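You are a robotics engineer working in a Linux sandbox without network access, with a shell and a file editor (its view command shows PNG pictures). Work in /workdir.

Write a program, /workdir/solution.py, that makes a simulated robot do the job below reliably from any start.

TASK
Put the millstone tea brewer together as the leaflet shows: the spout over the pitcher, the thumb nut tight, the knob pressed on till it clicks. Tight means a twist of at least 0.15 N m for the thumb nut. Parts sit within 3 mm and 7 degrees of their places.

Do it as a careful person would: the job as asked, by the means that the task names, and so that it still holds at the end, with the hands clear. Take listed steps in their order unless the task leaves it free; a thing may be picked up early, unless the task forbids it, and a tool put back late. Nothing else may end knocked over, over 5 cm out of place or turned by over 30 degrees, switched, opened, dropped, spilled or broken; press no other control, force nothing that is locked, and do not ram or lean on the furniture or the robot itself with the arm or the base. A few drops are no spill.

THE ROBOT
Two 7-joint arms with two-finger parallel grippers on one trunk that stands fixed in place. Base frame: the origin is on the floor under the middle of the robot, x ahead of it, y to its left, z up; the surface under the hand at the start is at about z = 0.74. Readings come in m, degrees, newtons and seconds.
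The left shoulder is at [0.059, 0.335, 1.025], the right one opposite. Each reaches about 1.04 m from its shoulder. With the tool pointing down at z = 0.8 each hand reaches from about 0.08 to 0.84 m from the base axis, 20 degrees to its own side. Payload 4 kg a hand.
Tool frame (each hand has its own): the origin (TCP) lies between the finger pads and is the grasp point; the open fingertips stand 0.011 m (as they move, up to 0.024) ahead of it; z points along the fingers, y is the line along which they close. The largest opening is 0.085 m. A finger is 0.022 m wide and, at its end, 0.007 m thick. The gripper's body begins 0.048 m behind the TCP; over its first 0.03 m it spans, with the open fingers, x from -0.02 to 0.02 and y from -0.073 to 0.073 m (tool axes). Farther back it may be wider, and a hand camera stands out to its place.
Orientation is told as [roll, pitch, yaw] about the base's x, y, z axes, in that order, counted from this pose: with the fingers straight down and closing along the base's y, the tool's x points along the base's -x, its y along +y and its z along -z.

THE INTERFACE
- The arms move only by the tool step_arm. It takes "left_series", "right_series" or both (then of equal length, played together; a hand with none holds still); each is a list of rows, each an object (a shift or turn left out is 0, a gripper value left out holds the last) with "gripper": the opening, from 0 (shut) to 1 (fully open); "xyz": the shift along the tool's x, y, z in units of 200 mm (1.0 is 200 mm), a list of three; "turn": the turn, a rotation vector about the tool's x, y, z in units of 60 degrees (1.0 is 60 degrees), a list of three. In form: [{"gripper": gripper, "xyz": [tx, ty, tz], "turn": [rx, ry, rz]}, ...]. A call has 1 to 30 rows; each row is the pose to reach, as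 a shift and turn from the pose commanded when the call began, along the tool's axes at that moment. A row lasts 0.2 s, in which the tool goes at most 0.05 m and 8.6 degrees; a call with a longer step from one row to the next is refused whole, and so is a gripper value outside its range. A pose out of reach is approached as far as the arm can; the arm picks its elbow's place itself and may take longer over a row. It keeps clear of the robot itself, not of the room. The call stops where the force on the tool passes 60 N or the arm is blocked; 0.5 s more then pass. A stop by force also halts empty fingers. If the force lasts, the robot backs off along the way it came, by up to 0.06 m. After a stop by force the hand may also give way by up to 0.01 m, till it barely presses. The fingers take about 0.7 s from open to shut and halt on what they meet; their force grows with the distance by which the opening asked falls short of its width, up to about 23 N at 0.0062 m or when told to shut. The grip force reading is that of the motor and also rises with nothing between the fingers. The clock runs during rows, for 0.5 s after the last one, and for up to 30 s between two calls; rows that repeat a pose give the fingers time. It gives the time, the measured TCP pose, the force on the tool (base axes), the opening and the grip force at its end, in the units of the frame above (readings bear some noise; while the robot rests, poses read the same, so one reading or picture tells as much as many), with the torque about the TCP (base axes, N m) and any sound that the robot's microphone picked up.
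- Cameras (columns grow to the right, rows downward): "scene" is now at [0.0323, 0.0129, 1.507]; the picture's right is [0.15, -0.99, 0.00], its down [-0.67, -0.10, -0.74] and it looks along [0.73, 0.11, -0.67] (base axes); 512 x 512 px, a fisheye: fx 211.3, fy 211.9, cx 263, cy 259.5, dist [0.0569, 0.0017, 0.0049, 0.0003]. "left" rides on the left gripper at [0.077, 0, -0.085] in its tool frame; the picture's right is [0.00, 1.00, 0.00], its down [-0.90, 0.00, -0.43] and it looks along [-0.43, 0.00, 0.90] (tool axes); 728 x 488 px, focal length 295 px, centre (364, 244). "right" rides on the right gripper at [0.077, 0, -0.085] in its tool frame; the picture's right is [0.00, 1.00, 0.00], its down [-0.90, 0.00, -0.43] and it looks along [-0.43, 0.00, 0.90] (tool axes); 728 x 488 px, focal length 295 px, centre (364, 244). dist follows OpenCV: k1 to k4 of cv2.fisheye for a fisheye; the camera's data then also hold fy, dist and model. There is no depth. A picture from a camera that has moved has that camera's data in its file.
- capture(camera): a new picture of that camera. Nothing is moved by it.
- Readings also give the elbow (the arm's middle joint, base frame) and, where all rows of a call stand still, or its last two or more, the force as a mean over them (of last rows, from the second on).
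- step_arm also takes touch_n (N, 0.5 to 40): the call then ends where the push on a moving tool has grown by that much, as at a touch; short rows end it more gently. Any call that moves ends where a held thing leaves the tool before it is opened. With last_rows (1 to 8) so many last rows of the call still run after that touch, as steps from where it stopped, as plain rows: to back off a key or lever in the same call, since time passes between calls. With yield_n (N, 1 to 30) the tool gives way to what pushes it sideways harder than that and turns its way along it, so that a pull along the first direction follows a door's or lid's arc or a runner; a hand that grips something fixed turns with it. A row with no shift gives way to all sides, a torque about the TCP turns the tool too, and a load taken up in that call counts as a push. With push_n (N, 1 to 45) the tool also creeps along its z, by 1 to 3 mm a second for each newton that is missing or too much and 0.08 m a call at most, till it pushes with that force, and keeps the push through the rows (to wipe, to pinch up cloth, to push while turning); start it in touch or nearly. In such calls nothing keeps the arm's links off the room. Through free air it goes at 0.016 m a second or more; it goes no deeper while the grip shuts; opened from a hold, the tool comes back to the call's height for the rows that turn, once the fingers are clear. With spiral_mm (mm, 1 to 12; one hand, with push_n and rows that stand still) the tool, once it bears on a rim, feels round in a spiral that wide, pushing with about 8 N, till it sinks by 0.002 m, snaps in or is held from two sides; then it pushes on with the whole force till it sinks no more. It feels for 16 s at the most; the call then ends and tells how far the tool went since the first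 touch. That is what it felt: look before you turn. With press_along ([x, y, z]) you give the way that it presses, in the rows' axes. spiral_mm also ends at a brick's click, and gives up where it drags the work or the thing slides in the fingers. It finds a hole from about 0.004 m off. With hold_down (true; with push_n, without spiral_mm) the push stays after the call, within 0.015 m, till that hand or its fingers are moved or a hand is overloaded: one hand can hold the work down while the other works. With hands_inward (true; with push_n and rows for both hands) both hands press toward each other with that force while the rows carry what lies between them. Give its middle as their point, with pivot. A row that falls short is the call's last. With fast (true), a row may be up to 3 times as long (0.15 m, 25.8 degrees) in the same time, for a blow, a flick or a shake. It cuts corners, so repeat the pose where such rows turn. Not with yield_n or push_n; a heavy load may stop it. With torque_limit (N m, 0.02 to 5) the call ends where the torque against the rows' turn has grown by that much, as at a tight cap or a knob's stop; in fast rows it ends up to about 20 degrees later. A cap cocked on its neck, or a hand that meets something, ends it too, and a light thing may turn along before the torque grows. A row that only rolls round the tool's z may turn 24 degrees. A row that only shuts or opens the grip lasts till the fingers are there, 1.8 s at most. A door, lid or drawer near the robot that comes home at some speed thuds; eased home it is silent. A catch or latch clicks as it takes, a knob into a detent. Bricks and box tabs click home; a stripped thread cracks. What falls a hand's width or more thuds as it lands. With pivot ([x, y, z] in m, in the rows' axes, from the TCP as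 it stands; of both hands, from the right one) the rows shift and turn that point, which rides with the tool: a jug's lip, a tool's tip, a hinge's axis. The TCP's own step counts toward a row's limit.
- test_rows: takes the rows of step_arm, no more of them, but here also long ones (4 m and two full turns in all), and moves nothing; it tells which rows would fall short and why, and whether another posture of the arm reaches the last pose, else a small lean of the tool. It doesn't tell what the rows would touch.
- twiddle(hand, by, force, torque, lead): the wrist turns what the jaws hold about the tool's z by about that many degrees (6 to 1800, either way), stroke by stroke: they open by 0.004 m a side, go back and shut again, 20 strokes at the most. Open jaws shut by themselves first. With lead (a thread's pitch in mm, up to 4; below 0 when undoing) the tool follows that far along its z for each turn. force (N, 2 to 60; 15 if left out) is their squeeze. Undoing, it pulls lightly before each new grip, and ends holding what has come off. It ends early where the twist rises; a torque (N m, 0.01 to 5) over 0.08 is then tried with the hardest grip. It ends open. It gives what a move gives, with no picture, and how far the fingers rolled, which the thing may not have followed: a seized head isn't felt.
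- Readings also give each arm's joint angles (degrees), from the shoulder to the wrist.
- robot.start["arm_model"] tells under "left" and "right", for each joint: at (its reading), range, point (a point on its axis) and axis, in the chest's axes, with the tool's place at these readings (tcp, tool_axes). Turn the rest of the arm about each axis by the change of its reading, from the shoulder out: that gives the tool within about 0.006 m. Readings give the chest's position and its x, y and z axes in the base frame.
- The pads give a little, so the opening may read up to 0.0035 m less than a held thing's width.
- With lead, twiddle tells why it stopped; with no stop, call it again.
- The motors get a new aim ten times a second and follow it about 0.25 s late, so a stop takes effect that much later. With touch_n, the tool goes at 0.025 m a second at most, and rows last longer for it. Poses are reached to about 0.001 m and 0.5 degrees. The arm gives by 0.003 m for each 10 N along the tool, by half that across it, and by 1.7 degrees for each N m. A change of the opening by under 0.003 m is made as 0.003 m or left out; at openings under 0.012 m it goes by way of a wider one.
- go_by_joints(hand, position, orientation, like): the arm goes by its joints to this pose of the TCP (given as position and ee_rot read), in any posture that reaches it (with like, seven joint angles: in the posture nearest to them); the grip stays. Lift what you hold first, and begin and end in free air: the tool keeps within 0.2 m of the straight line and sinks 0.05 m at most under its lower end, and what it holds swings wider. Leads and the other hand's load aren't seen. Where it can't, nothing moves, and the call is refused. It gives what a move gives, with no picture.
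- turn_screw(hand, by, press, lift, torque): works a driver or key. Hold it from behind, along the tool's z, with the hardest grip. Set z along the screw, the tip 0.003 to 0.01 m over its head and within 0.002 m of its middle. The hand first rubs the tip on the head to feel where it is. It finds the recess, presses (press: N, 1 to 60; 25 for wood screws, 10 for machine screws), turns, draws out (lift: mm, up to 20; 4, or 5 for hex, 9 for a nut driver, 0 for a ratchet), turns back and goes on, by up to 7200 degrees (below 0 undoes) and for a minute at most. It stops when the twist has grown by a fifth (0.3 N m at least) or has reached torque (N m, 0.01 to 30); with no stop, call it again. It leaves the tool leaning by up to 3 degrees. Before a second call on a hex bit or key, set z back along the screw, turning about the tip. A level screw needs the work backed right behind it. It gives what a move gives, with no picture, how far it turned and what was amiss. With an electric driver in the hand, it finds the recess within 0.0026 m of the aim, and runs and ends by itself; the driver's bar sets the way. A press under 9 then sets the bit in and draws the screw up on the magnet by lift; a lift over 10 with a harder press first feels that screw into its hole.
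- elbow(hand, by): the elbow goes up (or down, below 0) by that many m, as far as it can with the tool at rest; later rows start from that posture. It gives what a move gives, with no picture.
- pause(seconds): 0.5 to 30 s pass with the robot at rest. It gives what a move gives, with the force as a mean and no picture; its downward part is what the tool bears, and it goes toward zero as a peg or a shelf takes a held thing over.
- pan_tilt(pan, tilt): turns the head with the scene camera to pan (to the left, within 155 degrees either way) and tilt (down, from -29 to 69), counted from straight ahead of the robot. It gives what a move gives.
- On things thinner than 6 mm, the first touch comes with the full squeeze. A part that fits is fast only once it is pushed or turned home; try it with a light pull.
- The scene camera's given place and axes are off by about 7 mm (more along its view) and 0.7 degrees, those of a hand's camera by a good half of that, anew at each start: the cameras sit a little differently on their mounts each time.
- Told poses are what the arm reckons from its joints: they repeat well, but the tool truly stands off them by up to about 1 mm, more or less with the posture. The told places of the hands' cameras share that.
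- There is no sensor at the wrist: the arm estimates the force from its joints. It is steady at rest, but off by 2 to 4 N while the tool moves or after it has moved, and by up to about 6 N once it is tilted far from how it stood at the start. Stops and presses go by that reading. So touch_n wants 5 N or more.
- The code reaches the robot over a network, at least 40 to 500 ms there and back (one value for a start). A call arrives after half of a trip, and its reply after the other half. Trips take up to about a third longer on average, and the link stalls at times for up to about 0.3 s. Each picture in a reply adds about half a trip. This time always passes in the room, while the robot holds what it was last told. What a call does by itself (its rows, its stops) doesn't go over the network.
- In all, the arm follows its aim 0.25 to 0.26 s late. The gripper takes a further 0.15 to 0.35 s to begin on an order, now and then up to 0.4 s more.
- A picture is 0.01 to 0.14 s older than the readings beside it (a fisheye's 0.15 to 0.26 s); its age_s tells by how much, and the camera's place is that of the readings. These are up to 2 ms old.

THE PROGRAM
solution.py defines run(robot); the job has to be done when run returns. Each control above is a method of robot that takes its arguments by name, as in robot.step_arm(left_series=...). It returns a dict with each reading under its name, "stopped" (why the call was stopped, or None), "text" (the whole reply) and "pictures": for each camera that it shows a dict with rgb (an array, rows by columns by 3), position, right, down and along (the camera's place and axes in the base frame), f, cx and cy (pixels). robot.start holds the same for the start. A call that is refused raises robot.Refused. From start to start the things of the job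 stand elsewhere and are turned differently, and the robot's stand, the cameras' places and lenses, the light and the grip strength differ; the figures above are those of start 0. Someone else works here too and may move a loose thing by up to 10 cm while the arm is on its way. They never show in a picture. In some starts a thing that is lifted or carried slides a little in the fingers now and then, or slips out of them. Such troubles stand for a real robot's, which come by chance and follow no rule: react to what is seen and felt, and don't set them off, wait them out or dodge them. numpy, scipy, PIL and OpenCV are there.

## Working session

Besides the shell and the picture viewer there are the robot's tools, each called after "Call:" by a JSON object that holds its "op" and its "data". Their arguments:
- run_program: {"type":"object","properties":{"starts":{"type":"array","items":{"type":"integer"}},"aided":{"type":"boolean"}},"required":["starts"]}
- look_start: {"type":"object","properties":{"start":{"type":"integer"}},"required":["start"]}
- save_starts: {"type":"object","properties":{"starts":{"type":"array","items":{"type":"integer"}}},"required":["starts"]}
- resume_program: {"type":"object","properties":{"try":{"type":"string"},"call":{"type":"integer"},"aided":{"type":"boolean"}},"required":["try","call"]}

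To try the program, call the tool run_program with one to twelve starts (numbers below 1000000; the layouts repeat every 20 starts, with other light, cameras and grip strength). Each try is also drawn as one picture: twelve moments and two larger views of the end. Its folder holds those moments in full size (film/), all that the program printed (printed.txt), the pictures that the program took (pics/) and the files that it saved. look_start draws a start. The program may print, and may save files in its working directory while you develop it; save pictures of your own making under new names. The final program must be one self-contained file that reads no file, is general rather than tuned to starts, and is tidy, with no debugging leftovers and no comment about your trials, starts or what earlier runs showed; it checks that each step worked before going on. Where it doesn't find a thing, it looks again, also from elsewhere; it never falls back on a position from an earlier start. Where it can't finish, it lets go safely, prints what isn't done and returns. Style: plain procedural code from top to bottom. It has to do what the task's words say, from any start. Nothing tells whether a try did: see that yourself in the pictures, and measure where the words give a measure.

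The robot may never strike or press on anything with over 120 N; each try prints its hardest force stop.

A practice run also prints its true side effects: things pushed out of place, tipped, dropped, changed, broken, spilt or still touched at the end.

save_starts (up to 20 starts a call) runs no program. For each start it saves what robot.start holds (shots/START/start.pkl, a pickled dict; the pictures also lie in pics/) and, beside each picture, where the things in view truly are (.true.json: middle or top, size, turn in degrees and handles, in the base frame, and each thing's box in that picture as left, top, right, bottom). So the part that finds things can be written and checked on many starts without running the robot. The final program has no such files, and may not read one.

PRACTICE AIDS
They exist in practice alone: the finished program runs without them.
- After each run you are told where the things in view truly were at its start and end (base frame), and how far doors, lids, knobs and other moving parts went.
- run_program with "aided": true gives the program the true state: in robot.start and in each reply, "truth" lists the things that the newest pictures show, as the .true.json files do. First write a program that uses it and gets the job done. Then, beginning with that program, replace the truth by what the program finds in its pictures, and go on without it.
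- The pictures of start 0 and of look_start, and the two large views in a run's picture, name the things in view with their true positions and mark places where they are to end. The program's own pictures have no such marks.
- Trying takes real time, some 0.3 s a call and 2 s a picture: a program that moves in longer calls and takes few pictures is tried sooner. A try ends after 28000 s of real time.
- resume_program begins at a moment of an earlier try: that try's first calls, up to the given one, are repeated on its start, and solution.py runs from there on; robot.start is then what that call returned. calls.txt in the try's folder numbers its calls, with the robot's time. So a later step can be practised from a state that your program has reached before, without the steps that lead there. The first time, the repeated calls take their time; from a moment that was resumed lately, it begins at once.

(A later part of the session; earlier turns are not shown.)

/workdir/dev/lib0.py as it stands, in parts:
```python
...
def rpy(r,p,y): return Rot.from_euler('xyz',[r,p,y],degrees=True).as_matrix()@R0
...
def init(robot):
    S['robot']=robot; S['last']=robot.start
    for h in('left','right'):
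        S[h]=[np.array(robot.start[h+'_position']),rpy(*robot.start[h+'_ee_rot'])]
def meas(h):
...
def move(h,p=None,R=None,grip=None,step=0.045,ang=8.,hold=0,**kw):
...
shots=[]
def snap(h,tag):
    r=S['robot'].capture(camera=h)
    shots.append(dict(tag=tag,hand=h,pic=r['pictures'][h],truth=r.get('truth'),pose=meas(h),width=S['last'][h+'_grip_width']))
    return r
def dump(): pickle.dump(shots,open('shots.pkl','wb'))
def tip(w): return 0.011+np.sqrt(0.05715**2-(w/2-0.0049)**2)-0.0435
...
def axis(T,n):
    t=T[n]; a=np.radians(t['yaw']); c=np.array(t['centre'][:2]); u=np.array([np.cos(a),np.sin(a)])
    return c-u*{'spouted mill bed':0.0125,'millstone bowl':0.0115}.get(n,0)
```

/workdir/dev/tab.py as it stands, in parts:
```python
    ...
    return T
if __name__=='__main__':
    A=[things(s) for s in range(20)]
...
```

Call:
{"op": "run_program", "data": {"starts": [17], "aided": true}}

```text
start 17: the program ran to its end; ended at 361 s after 212 calls; force stops 9, the hardest at 84 N; side effects: none; picture: runs/008_start17/film.png
truly, at the start (base frame, m): brewer base middle [0.515, 0.155, 0.749], turned -90.0 degrees; brewer pillar middle [0.489, 0.366, 0.788], turned 82.0 degrees; brewer pitcher middle [0.575, 0.344, 0.764], turned 171.0 degrees; brewer cup middle [0.56, -0.033, 0.754], turned 95.0 degrees; spouted mill bed middle [0.402, 0.326, 0.75], turned -92.0 degrees; nylon washer middle [0.411, 0.22, 0.768], turned 98.0 degrees; millstone bowl middle [0.551, -0.13, 0.771], turned -136.0 degrees; crank handle middle [0.372, -0.037, 0.766], turned 174.0 degrees; infuser basket middle [0.443, -0.037, 0.758], turned 81.0 degrees; millstone lid middle [0.449, -0.144, 0.752], turned -176.0 degrees; thumb nut middle [0.492, 0.239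, 0.764], turned 163.0 degrees; lid knob middle [0.607, 0.265, 0.75], turned -50.0 degrees; oolong packet middle [0.485, -0.27, 0.757], turned -86.0 degrees; boxed caddy middle [0.585, -0.27, 0.76], turned -86.0 degrees; boxed cup pair middle [0.385, -0.27, 0.759], turned -90.0 degrees; brewer leaflet middle [0.725, 0.155, 0.886], turned -90.0 degrees
truly, at the end (base frame, m): brewer base middle [0.515, 0.155, 0.749], turned -90.0 degrees; brewer pillar middle [0.489, 0.366, 0.788], turned 82.0 degrees; brewer pitcher middle [0.575, 0.344, 0.764], turned 170.0 degrees; brewer cup middle [0.564, -0.041, 0.754], turned 85.0 degrees; spouted mill bed middle [0.402, 0.327, 0.75], turned -91.0 degrees; nylon washer middle [0.411, 0.221, 0.768], turned 99.0 degrees; millstone bowl middle [0.44, -0.02, 0.771], turned -111.0 degrees; crank handle middle [0.349, -0.039, 0.747], turned 97.0 degrees; infuser basket middle [0.403, -0.052, 0.758], turned 103.0 degrees; millstone lid middle [0.464, -0.152, 0.752], turned -177.0 degrees; parts holder middle [0.417, 0.179, 0.757], turned -82.0 degrees; boxed cup pair middle [0.385, -0.27, 0.759], turned -90.0 degrees; oolong packet middle [0.485, -0.27, 0.757], turned -86.0 degrees; boxed caddy middle [0.585, -0.27, 0.76], turned -86.0 degrees; brewer leaflet middle [0.725, 0.155, 0.886], turned -90.0 degrees; shipping carton left bottom flap middle [0.405, -0.445, 0.748], turned to 0.0 degrees (shut 90.0, open 0.0)
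truly, parts that move: shipping carton left bottom flap turns from 90 (shut) to 0 (open) degrees: 0 at the start, 0 to 0 on the way, 0 at the end
 -1.0], [0.32, 0.17, -0.2], 0.0598, 24.0] ['stops so far: 6, the hardest at 63 N']
infuser basket [[0.4533, -0.0454, 0.8263], [1.5, 3.1, 91.4], [15.5, -9.0, 45.5], [-0.71, 2.97, 1.26], 0.0, 19.6] ['stops so far: 9, the hardest at 67 N']
[14.1, -9.5, 40.5] [[0.4469, -0.0385, 0.8346], [1.0, 2.1, 90.9], [13.9, -2.2, 25.0], [-1.23, 2.59, 0.97], 0.0, 19.3] ['left hand out of reach, approached as far as the arm can: row 1 (row 1: the arm would meet the other arm; short by 0.018 m and 1.0 degrees)', 'stops so far: 9, the hardest at 67 N']
 [[0.4112, 0.042, 0.9041], [22.8, 9.9, 135.5], [6.3, 5.9, -0.9], [-0.09, 0.27, 0.03], 0.0032, 0.0] ['stops so far: 10, the hardest at 78 N', 'stopped in row 8 (left hand): the force on the tool passed its limit at 78 N (the readings are from after the stop) (hand on the other arm); the commanded pose is now the measured one']
millstone lid [[0.4494, -0.0663, 0.9119], [2.9, 3.9, 90.1], [16.4, 28.4, -9.8], [-2.61, 1.41, -0.82], 0.0, 12.6] ['stops so far: 11, the hardest at 84 N']
[14.8, 27.9, -12.5] [[0.4494, -0.0664, 0.9119], [2.9, 3.9, 90.1], [16.4, 28.4, -10.0], [-2.62, 1.42, -0.82], 0.0, 12.5] ['left hand out of reach, approached as far as the arm can: row 1 (row 1: the arm would meet the other arm; short by 0.043 m and 2.0 degrees)', 'stops so far: 11, the hardest at 84 N']
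 [[0.3995, 0.1397, 1.013], [60.1, 0.0, 179.6], [2.3, 0.6, 2.2], [0.43, 0.22, -0.1], 0.0, 0.1] ['stops so far: 12, the hardest at 84 N']
lid knob [[0.6065, 0.2667, 0.7739], [0.0, 0.0, 0.0], [0.3, 1.2, 2.1], [-0.04, 0.12, 0.28], 0.0196, 23.5] ['stops so far: 14, the hardest at 84 N']
[0.5, 0.8, 2.1] [[0.6074, 0.2651, 0.9501], [0.0, 0.0, 0.0], [1.2, -0.6, 0.7], [0.15, 0.25, 0.1], 0.0196, 24.1] ['stops so far: 14, the hardest at 84 N']
 [[0.4007, 0.1396, 1.0232], [59.8, 0.1, -179.8], [3.7, 0.3, 2.9], [0.46, 0.34, -0.21], 0.0196, 23.8] ['stops so far: 14, the hardest at 84 N']
crank handle [[0.3906, -0.0219, 0.8611], [-3.4, 4.6, 0.2], [15.9, 15.8, 16.8], [-2.08, 3.52, -0.41], 0.0, 18.0] ['stops so far: 15, the hardest at 84 N']
[15.6, 16.2, 17.3] [[0.3905, -0.0217, 0.8717], [-3.0, 4.0, 0.4], [26.6, 20.0, 1.1], [-2.25, 4.22, -0.46], 0.0, 17.6] ['left hand out of reach, approached as far as the arm can: row 1 (row 1: the arm would meet the other arm; short by 0.01 m and 1.0 degrees)', 'stops so far: 15, the hardest at 84 N']
 [[0.4006, 0.1403, 1.0315], [59.8, 0.2, 180.0], [0.1, -0.1, 1.7], [0.49, -0.04, 0.15], 0.0, 17.1] ['stops so far: 15, the hardest at 84 N']
```

```bash
cd /workdir; cat runs/008_start17/printed.txt | head -22; python3 - <<'E'
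import cv2,numpy as np,pickle
sh=pickle.load(open('runs/008_start17/shots.pkl','rb'))
def crop(s):
    m=s['pic']['rgb'][:,:,::-1]
    if s['hand']=='left': return m[130:410,254:474][::-1,::-1]
    return np.rot90(m[0:220,224:504])
ims=[crop(s) for s in sh]; ims+=[ims[0]*0]*3
cv2.imwrite('pics/held.png',np.vstack([np.hstack(ims[i*9:i*9+9]) for i in range(4)]))
E
```

```text
 [[0.4758, 0.0744, 1.0009], [90.2, 0.1, 0.0], [1.1, -3.3, -1.3], [0.15, 0.17, 0.07], 0.0091, 0.1] []
brewer pillar [[0.489, 0.3661, 0.817], [0.0, 0.0, 0.0], [-1.2, 0.3, 0.9], [0.01, -0.1, 0.32], 0.0413, 23.8] []
[-1.2, 0.2, 1.1] [[0.4883, 0.3659, 0.9501], [0.0, 0.0, 0.0], [2.4, 0.4, 1.7], [-0.03, 0.36, 0.16], 0.0413, 23.5] []
 [[0.4008, 0.14, 1.0288], [59.9, 0.4, -179.9], [1.3, -1.0, 2.9], [0.66, 0.08, -0.02], 0.0413, 23.5] []
brewer pitcher [[0.575, 0.3441, 0.7913], [-0.1, 0.1, 0.4], [0.5, -1.1, 0.3], [0.19, 0.22, 0.21], 0.0486, 23.7] []
[0.2, -0.8, 0.6] [[0.5746, 0.3445, 0.95], [-0.1, -0.2, -0.2], [2.4, -1.1, 0.0], [0.29, 0.41, 0.28], 0.0486, 23.6] []
 [[0.4005, 0.1394, 1.0266], [59.6, 0.0, -179.9], [0.8, -1.6, 2.9], [0.65, 0.12, 0.1], 0.0486, 23.7] []
brewer cup [[0.5668, -0.0252, 0.8185], [0.4, 0.9, 90.0], [3.3, -0.7, 2.0], [0.3, 0.61, 0.28], 0.0, 18.0] ['stops so far: 1, the hardest at 60 N']
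[2.6, 0.8, 2.4] [[0.5589, -0.0257, 0.9034], [3.5, -2.3, 90.3], [0.7, -2.1, -1.1], [0.33, -0.01, 0.22], 0.0, 17.8] ['stops so far: 2, the hardest at 60 N', 'stopped in row 6 (left hand): the arm was blocked (hand on the other arm); the commanded pose is now the measured one']
 [[0.4001, 0.1402, 1.0228], [59.8, 0.3, -179.8], [0.2, 0.8, 2.8], [0.34, 0.06, 0.1], 0.0, 0.1] ['stops so far: 4, the hardest at 63 N']
spouted mill bed [[0.4027, 0.382, 0.7727], [0.0, 0.0, 0.2], [0.5, -0.2, 0.2], [0.05, 0.04, 0.32], 0.0059, 22.9] ['stops so far: 6, the hardest at 63 N']
[0.5, 0.0, 0.2] [[0.4022, 0.382, 0.9495], [-0.1, 0.1, -0.3], [1.7, 0.5, 0.4], [0.0, 0.33, 0.18], 0.0059, 22.8] ['stops so far: 6, the hardest at 63 N']
 [[0.4002, 0.14, 1.0225], [59.9, 0.3, -179.9], [2.1, 0.5, 0.9], [0.53, 0.18, -0.03], 0.0059, 23.0] ['stops so far: 6, the hardest at 63 N']
nylon washer [[0.4114, 0.2196, 0.7892], [-0.3, 0.1, 89.8], [-0.4, 0.7, 1.0], [0.13, 0.17, 0.27], 0.0283, 23.5] ['stops so far: 6, the hardest at 63 N']
[-0.5, 0.8, 1.1] [[0.4109, 0.2197, 0.95], [-0.3, 0.1, 89.8], [2.0, -1.3, 1.8], [0.25, 0.43, 0.21], 0.0283, 23.5] ['stops so far: 6, the hardest at 63 N']
 [[0.4001, 0.1403, 1.0201], [60.0, 0.2, -179.8], [1.2, 1.0, 3.3], [0.51, 0.21, 0.06], 0.0283, 23.6] ['stops so far: 6, the hardest at 63 N']
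thumb nut [[0.4923, 0.2397, 0.7856], [-0.3, 0.1, 89.7], [1.1, -0.7, 2.5], [0.09, 0.22, 0.12], 0.0252, 23.4] ['stops so far: 6, the hardest at 63 N']
[0.8, -0.7, 2.5] [[0.4922, 0.2379, 0.9501], [0.1, -0.3, 90.0], [-1.3, -0.2, 0.5], [0.04, -0.01, 0.22], 0.0252, 24.2] ['stops so far: 6, the hardest at 63 N']
 [[0.4005, 0.1396, 1.0216], [60.1, 0.3, -179.7], [0.8, -0.4, 1.4], [0.43, 0.12, 0.03], 0.0252, 23.5] ['stops so far: 6, the hardest at 63 N']
millstone bowl [[0.5594, -0.1223, 0.8035], [0.1, 0.2, 45.1], [0.1, 0.2, 3.4], [0.12, 0.24, 0.09], 0.0598, 23.8] ['stops so far: 6, the hardest at 63 N']
[0.3, -0.3, 2.1] [[0.5589, -0.1215, 0.9496], [-0.1, 0.1, 45.1], [1.2, -1.4, -0.4], [0.23, 0.22, 0.22], 0.0598, 23.6] ['stops so far: 6, the hardest at 63 N']
 [[0.4005, 0.1397, 1.0326], [60.2, 0.3, 179.9], [2.7, -0.4, -1.0], [0.32, 0.17, -0.2], 0.0598, 24.0] ['stops so far: 6, the hardest at 63 N']
```

View /workdir/pics/held.png

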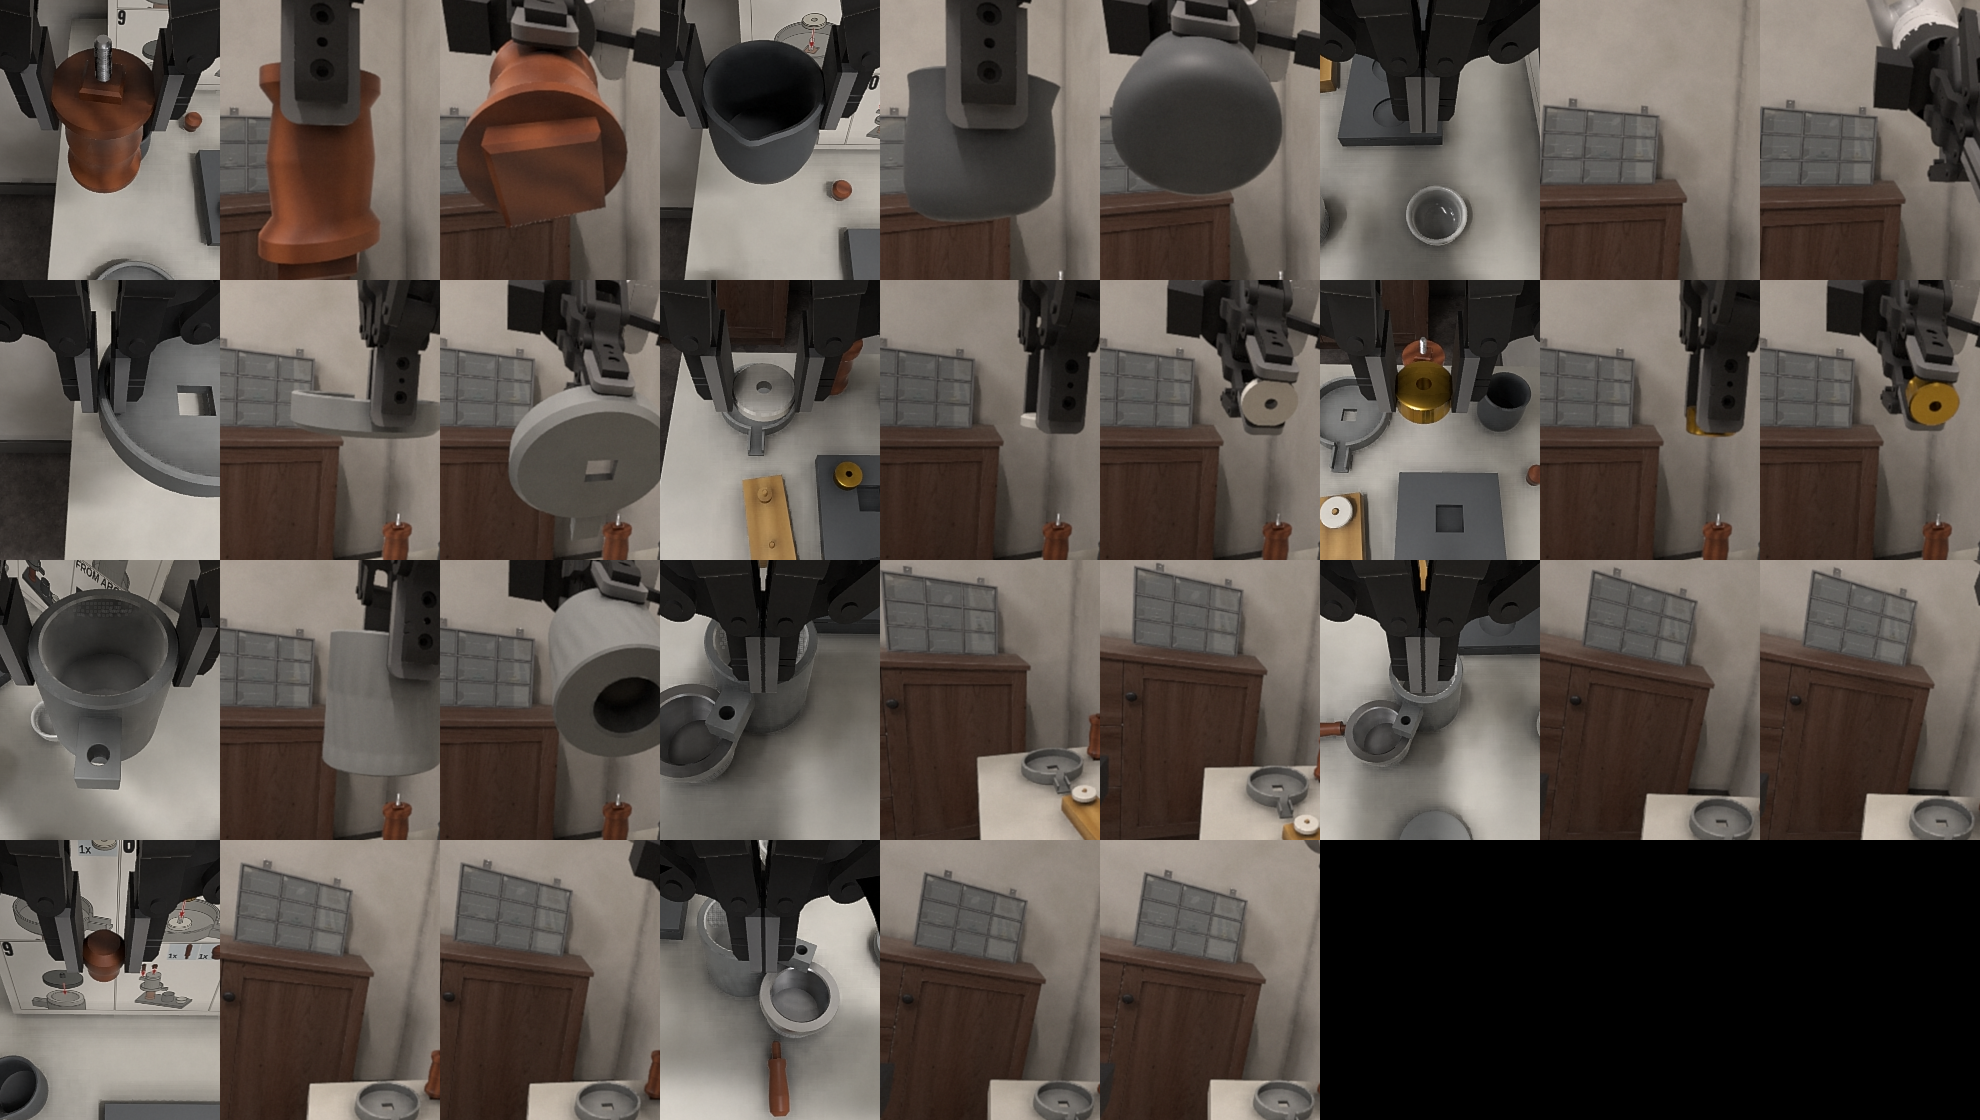

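```bash
cd /workdir; cat dev/lib0.py > solution.py; cat >> solution.py <<'E'
def run(robot):
    init(robot)
    T={t['name']:t for t in robot.start['truth']}
    P=np.array([0.40,0.12,1.0])
    r=move('right',[0.45,-0.3,1.05],rpy(45,0,0))
    away=lambda: move('right',[0.45,-0.33,1.0],rpy(90,0,0),grip=0.1)
    away()
    h='left'
    for n,w,zt,yaw in [('brewer cup',.048,.018,90),('infuser basket',.057,.029,90),('millstone lid',.058,.007,90),('lid knob',.02,.011,0),('crank handle',.015,.036,0),('millstone bowl',.06,.048,45),('brewer pillar',.042,.065,0),('brewer pitcher',.05,.03,0),('thumb nut',.026,.025,90)]:
        c=axis(T,n); 
        op=min(1,(w+.018)/.085); z=.74+zt+tip(w)
        move(h,[*c,0.92],rpy(0,0,yaw),grip=op)
        move(h,[*c,z+.03],rpy(0,0,yaw)); move(h,[*c,z],rpy(0,0,yaw),step=.01,hold=2)
        r=move(h,grip=0); print(n,r['left_grip_width'])
        r=move(h,[*c,.95],rpy(0,0,yaw),hold=3); snap(h,n+' held')
        dz=z-T[n]['centre'][2]
        Q=P+[0,0,dz]
        move(h,Q+[0,.08,0],rpy(0,0,135))
        move('right',P+[0.077,-0.045,0],rpy(90,0,0))
        r=move(h,Q+[0,0.02,0.0],rpy(60,0,180),hold=2); snap('right',n+' under')
        move(h,Q+[0,.08,0],rpy(0,0,180))
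        move(h,Q+[0,.08,0],rpy(0,0,270 if 'bowl' not in n else 180))
        r=move(h,Q+[0,0.01,0],hold=2); snap('right',n+' side')
        move(h,Q+[0,.08,0])
        away()
        move(h,Q+[0,.08,0],rpy(0,0,135))
        move(h,[*c,.95],rpy(0,0,yaw)); move(h,[*c,z+.02],rpy(0,0,yaw)); move(h,[*c,z],rpy(0,0,yaw),step=.004,touch_n=6)
        move(h,grip=op); move(h,[*c,.92])
    move('right',[0.5,-0.12,1.0],rpy(90,0,0))
    for yaw,g in ((0,1),(90,1),(90,.5),(90,0.1)):
        move(h,[0.42,0.15,0.9],rpy(0,0,yaw),grip=g,hold=3); snap('right','hand')
    for g in (0.1,.3,.5,.7,.85,1):
        move(h,[0.5,0.4,1.2],rpy(0,-90,20),grip=g,hold=4); snap(h,'fingers')
    dump()
E
```

```text
(no output)
```

Call:
{"op": "run_program", "data": {"starts": [17], "aided": true}}

```text
start 17: the program ran to its end; ended at 428 s after 221 calls; force stops 0; side effects: none; picture: runs/009_start17/film.png
truly, at the start (base frame, m): brewer base middle [0.515, 0.155, 0.749], turned -90.0 degrees; brewer pillar middle [0.489, 0.366, 0.788], turned 82.0 degrees; brewer pitcher middle [0.575, 0.344, 0.764], turned 171.0 degrees; brewer cup middle [0.56, -0.033, 0.754], turned 95.0 degrees; spouted mill bed middle [0.402, 0.326, 0.75], turned -92.0 degrees; nylon washer middle [0.411, 0.22, 0.768], turned 98.0 degrees; millstone bowl middle [0.551, -0.13, 0.771], turned -136.0 degrees; crank handle middle [0.372, -0.037, 0.766], turned 174.0 degrees; infuser basket middle [0.443, -0.037, 0.758], turned 81.0 degrees; millstone lid middle [0.449, -0.144, 0.752], turned -176.0 degrees; thumb nut middle [0.492, 0.239, 0.764], turned 163.0 degrees; lid knob middle [0.607, 0.265, 0.75], turned -50.0 degrees; oolong packet middle [0.485, -0.27, 0.757], turned -86.0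 degrees; boxed caddy middle [0.585, -0.27, 0.76], turned -86.0 degrees; boxed cup pair middle [0.385, -0.27, 0.759], turned -90.0 degrees; brewer leaflet middle [0.725, 0.155, 0.886], turned -90.0 degrees
truly, at the end (base frame, m): brewer base middle [0.515, 0.155, 0.749], turned -90.0 degrees; brewer pillar middle [0.489, 0.366, 0.788], turned 82.0 degrees; brewer pitcher middle [0.575, 0.344, 0.764], turned 171.0 degrees; brewer cup middle [0.56, -0.033, 0.754], turned 95.0 degrees; spouted mill bed middle [0.402, 0.326, 0.75], turned -92.0 degrees; nylon washer middle [0.411, 0.22, 0.768], turned 98.0 degrees; millstone bowl middle [0.552, -0.129, 0.771], turned -137.0 degrees; infuser basket middle [0.392, 0.03, 0.758], turned 80.0 degrees; millstone lid middle [0.448, -0.145, 0.752], turned -176.0 degrees; thumb nut middle [0.492, 0.24, 0.764], turned 164.0 degrees; lid knob middle [0.606, 0.264, 0.75], turned -51.0 degrees; oolong packet middle [0.485, -0.27, 0.757], turned -86.0 degrees; boxed caddy middle [0.585, -0.27, 0.76], turned -86.0 degrees; boxed cup pair middle [0.385, -0.27, 0.759], turned -90.0 degrees; brewer leaflet middle [0.725, 0.155, 0.886], turned -90.0 degrees; parts holder middle [0.417, 0.178, 0.757], turned -82.0 degrees
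truly, parts that move: shipping carton left wall turns from 90 (shut) to 0 (open) degrees: 2 at the start, 2 to 2 on the way, 2 at the end; shipping carton left bottom flap turns from 90 (shut) to 0 (open) degrees: 0 at the start, 0 to 0 on the way, 0 at the end
brewer cup 0.0476
infuser basket 0.0
millstone lid 0.0577
lid knob 0.0196
crank handle 0.0143
millstone bowl 0.0598
brewer pillar 0.0413
brewer pitcher 0.0486
thumb nut 0.0252
```

```bash
cd /workdir; python3 - <<'E'
import cv2,numpy as np,pickle
sh=pickle.load(open('runs/009_start17/shots.pkl','rb'))
def crop(s):
    m=s['pic']['rgb'][:,:,::-1]
    if s['hand']=='left': return m[130:410,254:474][::-1,::-1]
    return np.rot90(m[0:220,224:504])
ims=[crop(s) for s in sh[:15]+sh[17:18]+sh[27:31]]
cv2.imwrite('pics/held.png',np.vstack([np.hstack((ims+ims[:1])[i*7:i*7+7]) for i in range(3)]))
E
```

```text
(no output)
```

View /workdir/pics/held.png

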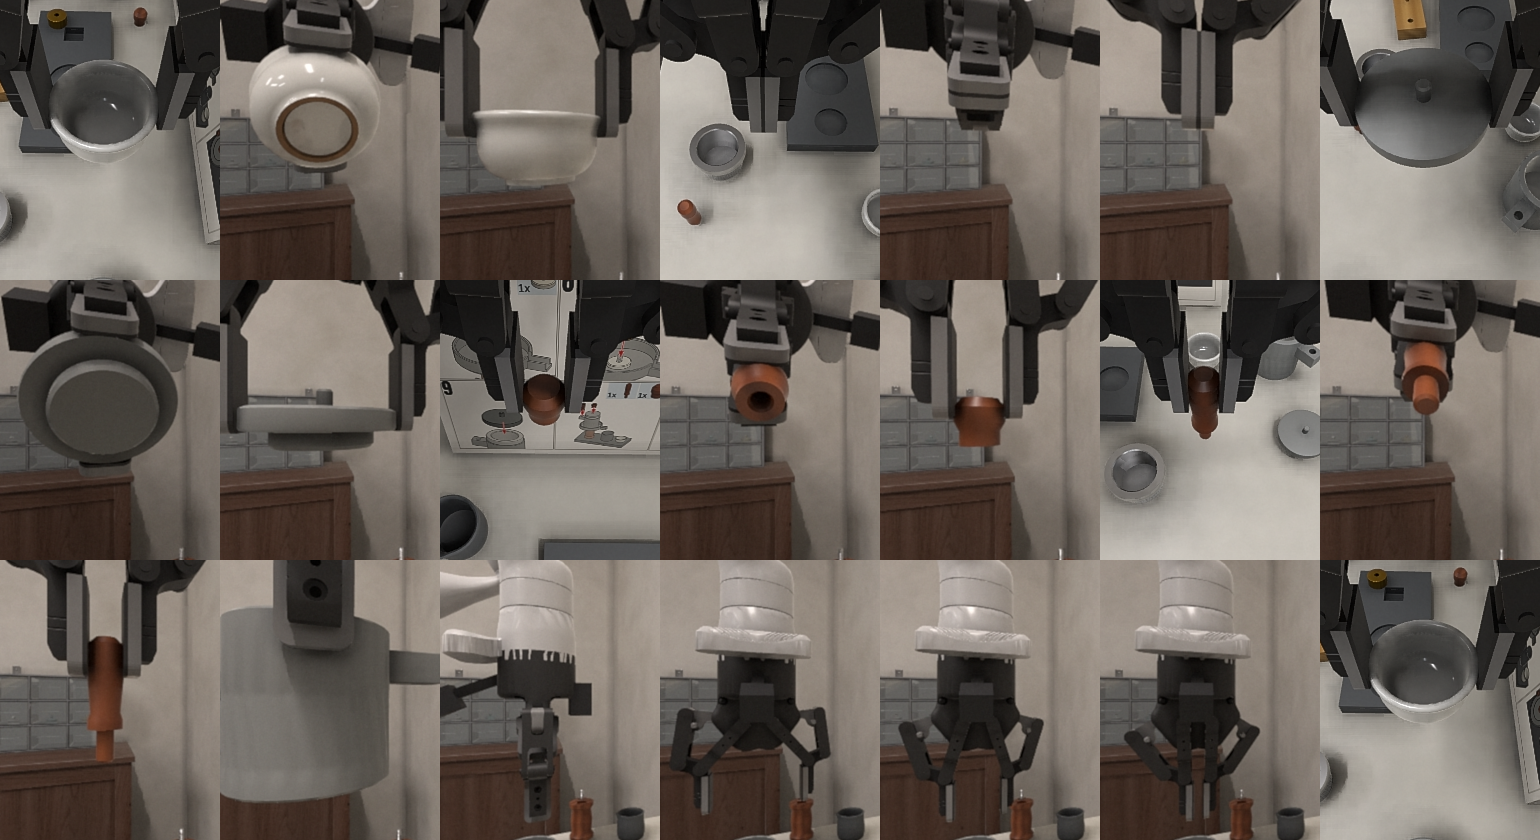

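```bash
cd /workdir; cat > dev/rect.py <<'E'
import cv2,numpy as np,pickle
from scipy.spatial.transform import Rotation as Rot
from lib0 import tip
CAL={'left':np.array([-2.24,-0.49,-4.27,-0.19,-0.31,-0.55]),'right':np.array([0.84,-0.54,2.75,0.05,0.06,0.01])}
def cam(s):
    p=s['pic']; C=np.array([p['right'],p['down'],p['along']]).T; x=CAL[s['hand']]
    return p['position']+C@x[:3]/1000, C@Rot.from_rotvec(x[3:],degrees=True).as_matrix()
def rect(s,o,a,b,ra,rb,k,grid=5,gam=.7):
    P,C=cam(s); A,B=np.meshgrid(np.arange(ra[0],ra[1],1/k),np.arange(rb[1],rb[0],-1/k))
    X=(o+A[...,None]*a/1000+B[...,None]*b/1000-P)@C
    m=cv2.remap(s['pic']['rgb'][:,:,::-1].copy(),(363.5+295*X[...,0]/X[...,2]).astype('f'),(243.5+295*X[...,1]/X[...,2]).astype('f'),cv2.INTER_CUBIC)
    m=(255*(m/255.)**gam).astype('u1')
    for u in range(ra[0],ra[1],grid):
        for v in range(rb[0],rb[1],grid):
            cv2.circle(m,(int((u-ra[0])*k),int((rb[1]-v)*k)),1 if u%10 or v%10 else 2,(0,255,0) if u and v else (255,255,0),-1)
    for u in range(ra[0],ra[1],grid):
        if u%10==0: cv2.putText(m,str(u),(int((u-ra[0])*k)-8,12),0,.4,(0,255,255))
    for v in range(rb[0],rb[1],grid):
        if v%10==0: cv2.putText(m,str(v),(0,int((rb[1]-v)*k)+4),0,.4,(0,255,255))
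    return m
def pack(ims,W):
    rows=[[]]
    for m in ims:
        if sum(q.shape[1] for q in rows[-1])+m.shape[1]>W: rows.append([])
        rows[-1].append(m)
    out=[]
    for r in rows:
        o=np.zeros((max(q.shape[0] for q in r),W,3),'u1'); x=0
        for q in r: o[:q.shape[0],x:x+q.shape[1]]=q; x+=q.shape[1]
        out.append(o)
    return np.vstack(out)
if __name__=='__main__':
    sh={s['tag']:s for s in pickle.load(open('runs/009_start17/shots.pkl','rb'))}
    ims=[]
    for n,w,zt,ra,H in [('brewer pillar',.042,.065,(-30,30),100),('millstone bowl',.06,.048,(-40,55),70),('brewer pitcher',.05,.03,(-30,30),55),('crank handle',.015,.036,(-15,15),60),('brewer cup',.048,.018,(-30,30),35),('millstone lid',.058,.007,(-35,35),30),('lid knob',.02,.011,(-15,15),25),('thumb nut',.026,.007,(-20,20),20)]:
        s=sh[n+' side']; t=[t for t in sh[n+' held']['truth'] if t['name']==n][0]
        o=np.array([0.4,0.13,1.0-t['size'][2]/2])
        ims.append(rect(s,o,np.array([1,0,0]),np.array([0,0,1]),ra,(-5,H),6))
    cv2.imwrite('pics/z.png',pack(ims,1500))
E
PYTHONPATH=dev python3 dev/rect.py
```

```text
Traceback (most recent call last):
  File "/workdir/dev/rect.py", line 1, in <module>
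    import cv2,numpy as np,pickle
ModuleNotFoundError: No module named 'cv2'
```

View /workdir/pics/z.png

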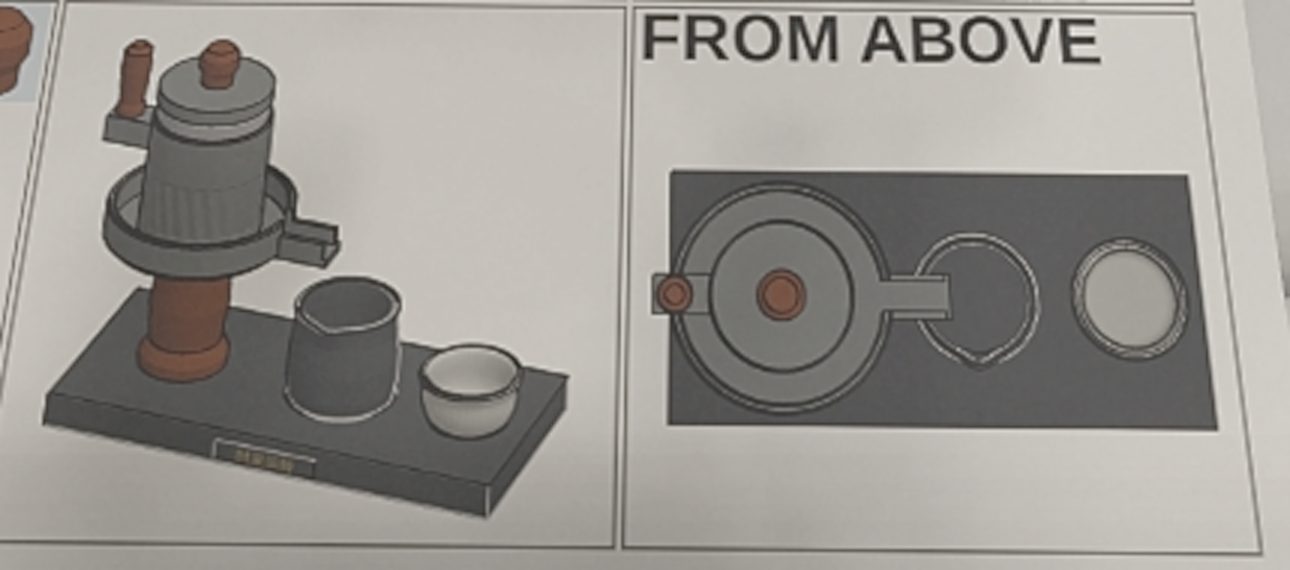

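```bash
cd /workdir; rm pics/z.png; python3 dev/rect.py
```

```text
(no output)
```

View /workdir/pics/z.png

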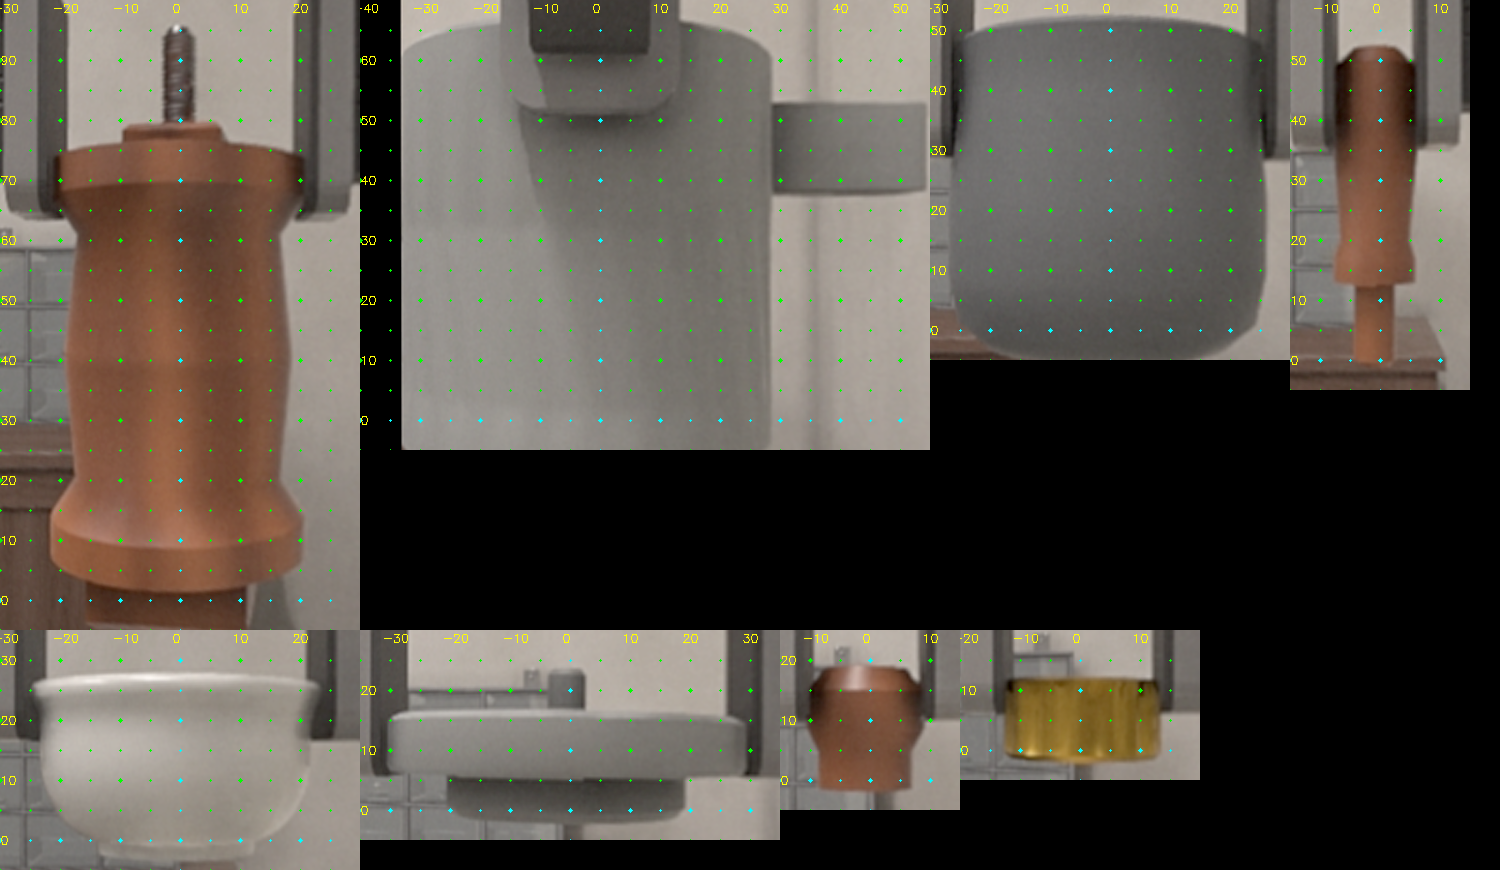

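```bash
cd /workdir; cat > dev/t1.py <<'E'
from rect import *
from lib0 import axis
L=pickle.load(open('runs/006_start17/shots.pkl','rb'))
sh={s['tag']:s for s in L}
T={t['name']:t for s in L for t in s['truth']}
ims=[]
for n,v,z,ra,rb,k in [('brewer base',0,18,(-115,115),(-30,55),4.5),('millstone bowl',0,53,(-35,60),(-35,35),4.5),('spouted mill bed',0,20,(-50,80),(-50,25),4.5),('spouted mill bed',0,5,(-15,15),(-15,15),6),('parts holder','nylon washer',18,(-70,70),(-30,30),4.5),('millstone bowl',0,62,(-35,35),(-35,35),5),('brewer pitcher',0,48,(-30,35),(-30,30),6),('infuser basket',0,37,(-35,35),(-35,35),5),('brewer pillar',0,78.5,(-25,25),(-25,25),6)]:
    a=np.radians(T[n]['yaw']); u=np.array([np.cos(a),np.sin(a),0])
    ims.append(rect(sh[v or n],np.r_[axis(T,n),.74+z/1000],u,np.cross([0,0,1],u),ra,rb,k))
cv2.imwrite('pics/z.png',pack(ims,1500))
E
python3 dev/t1.py
```

```text
(no output)
```

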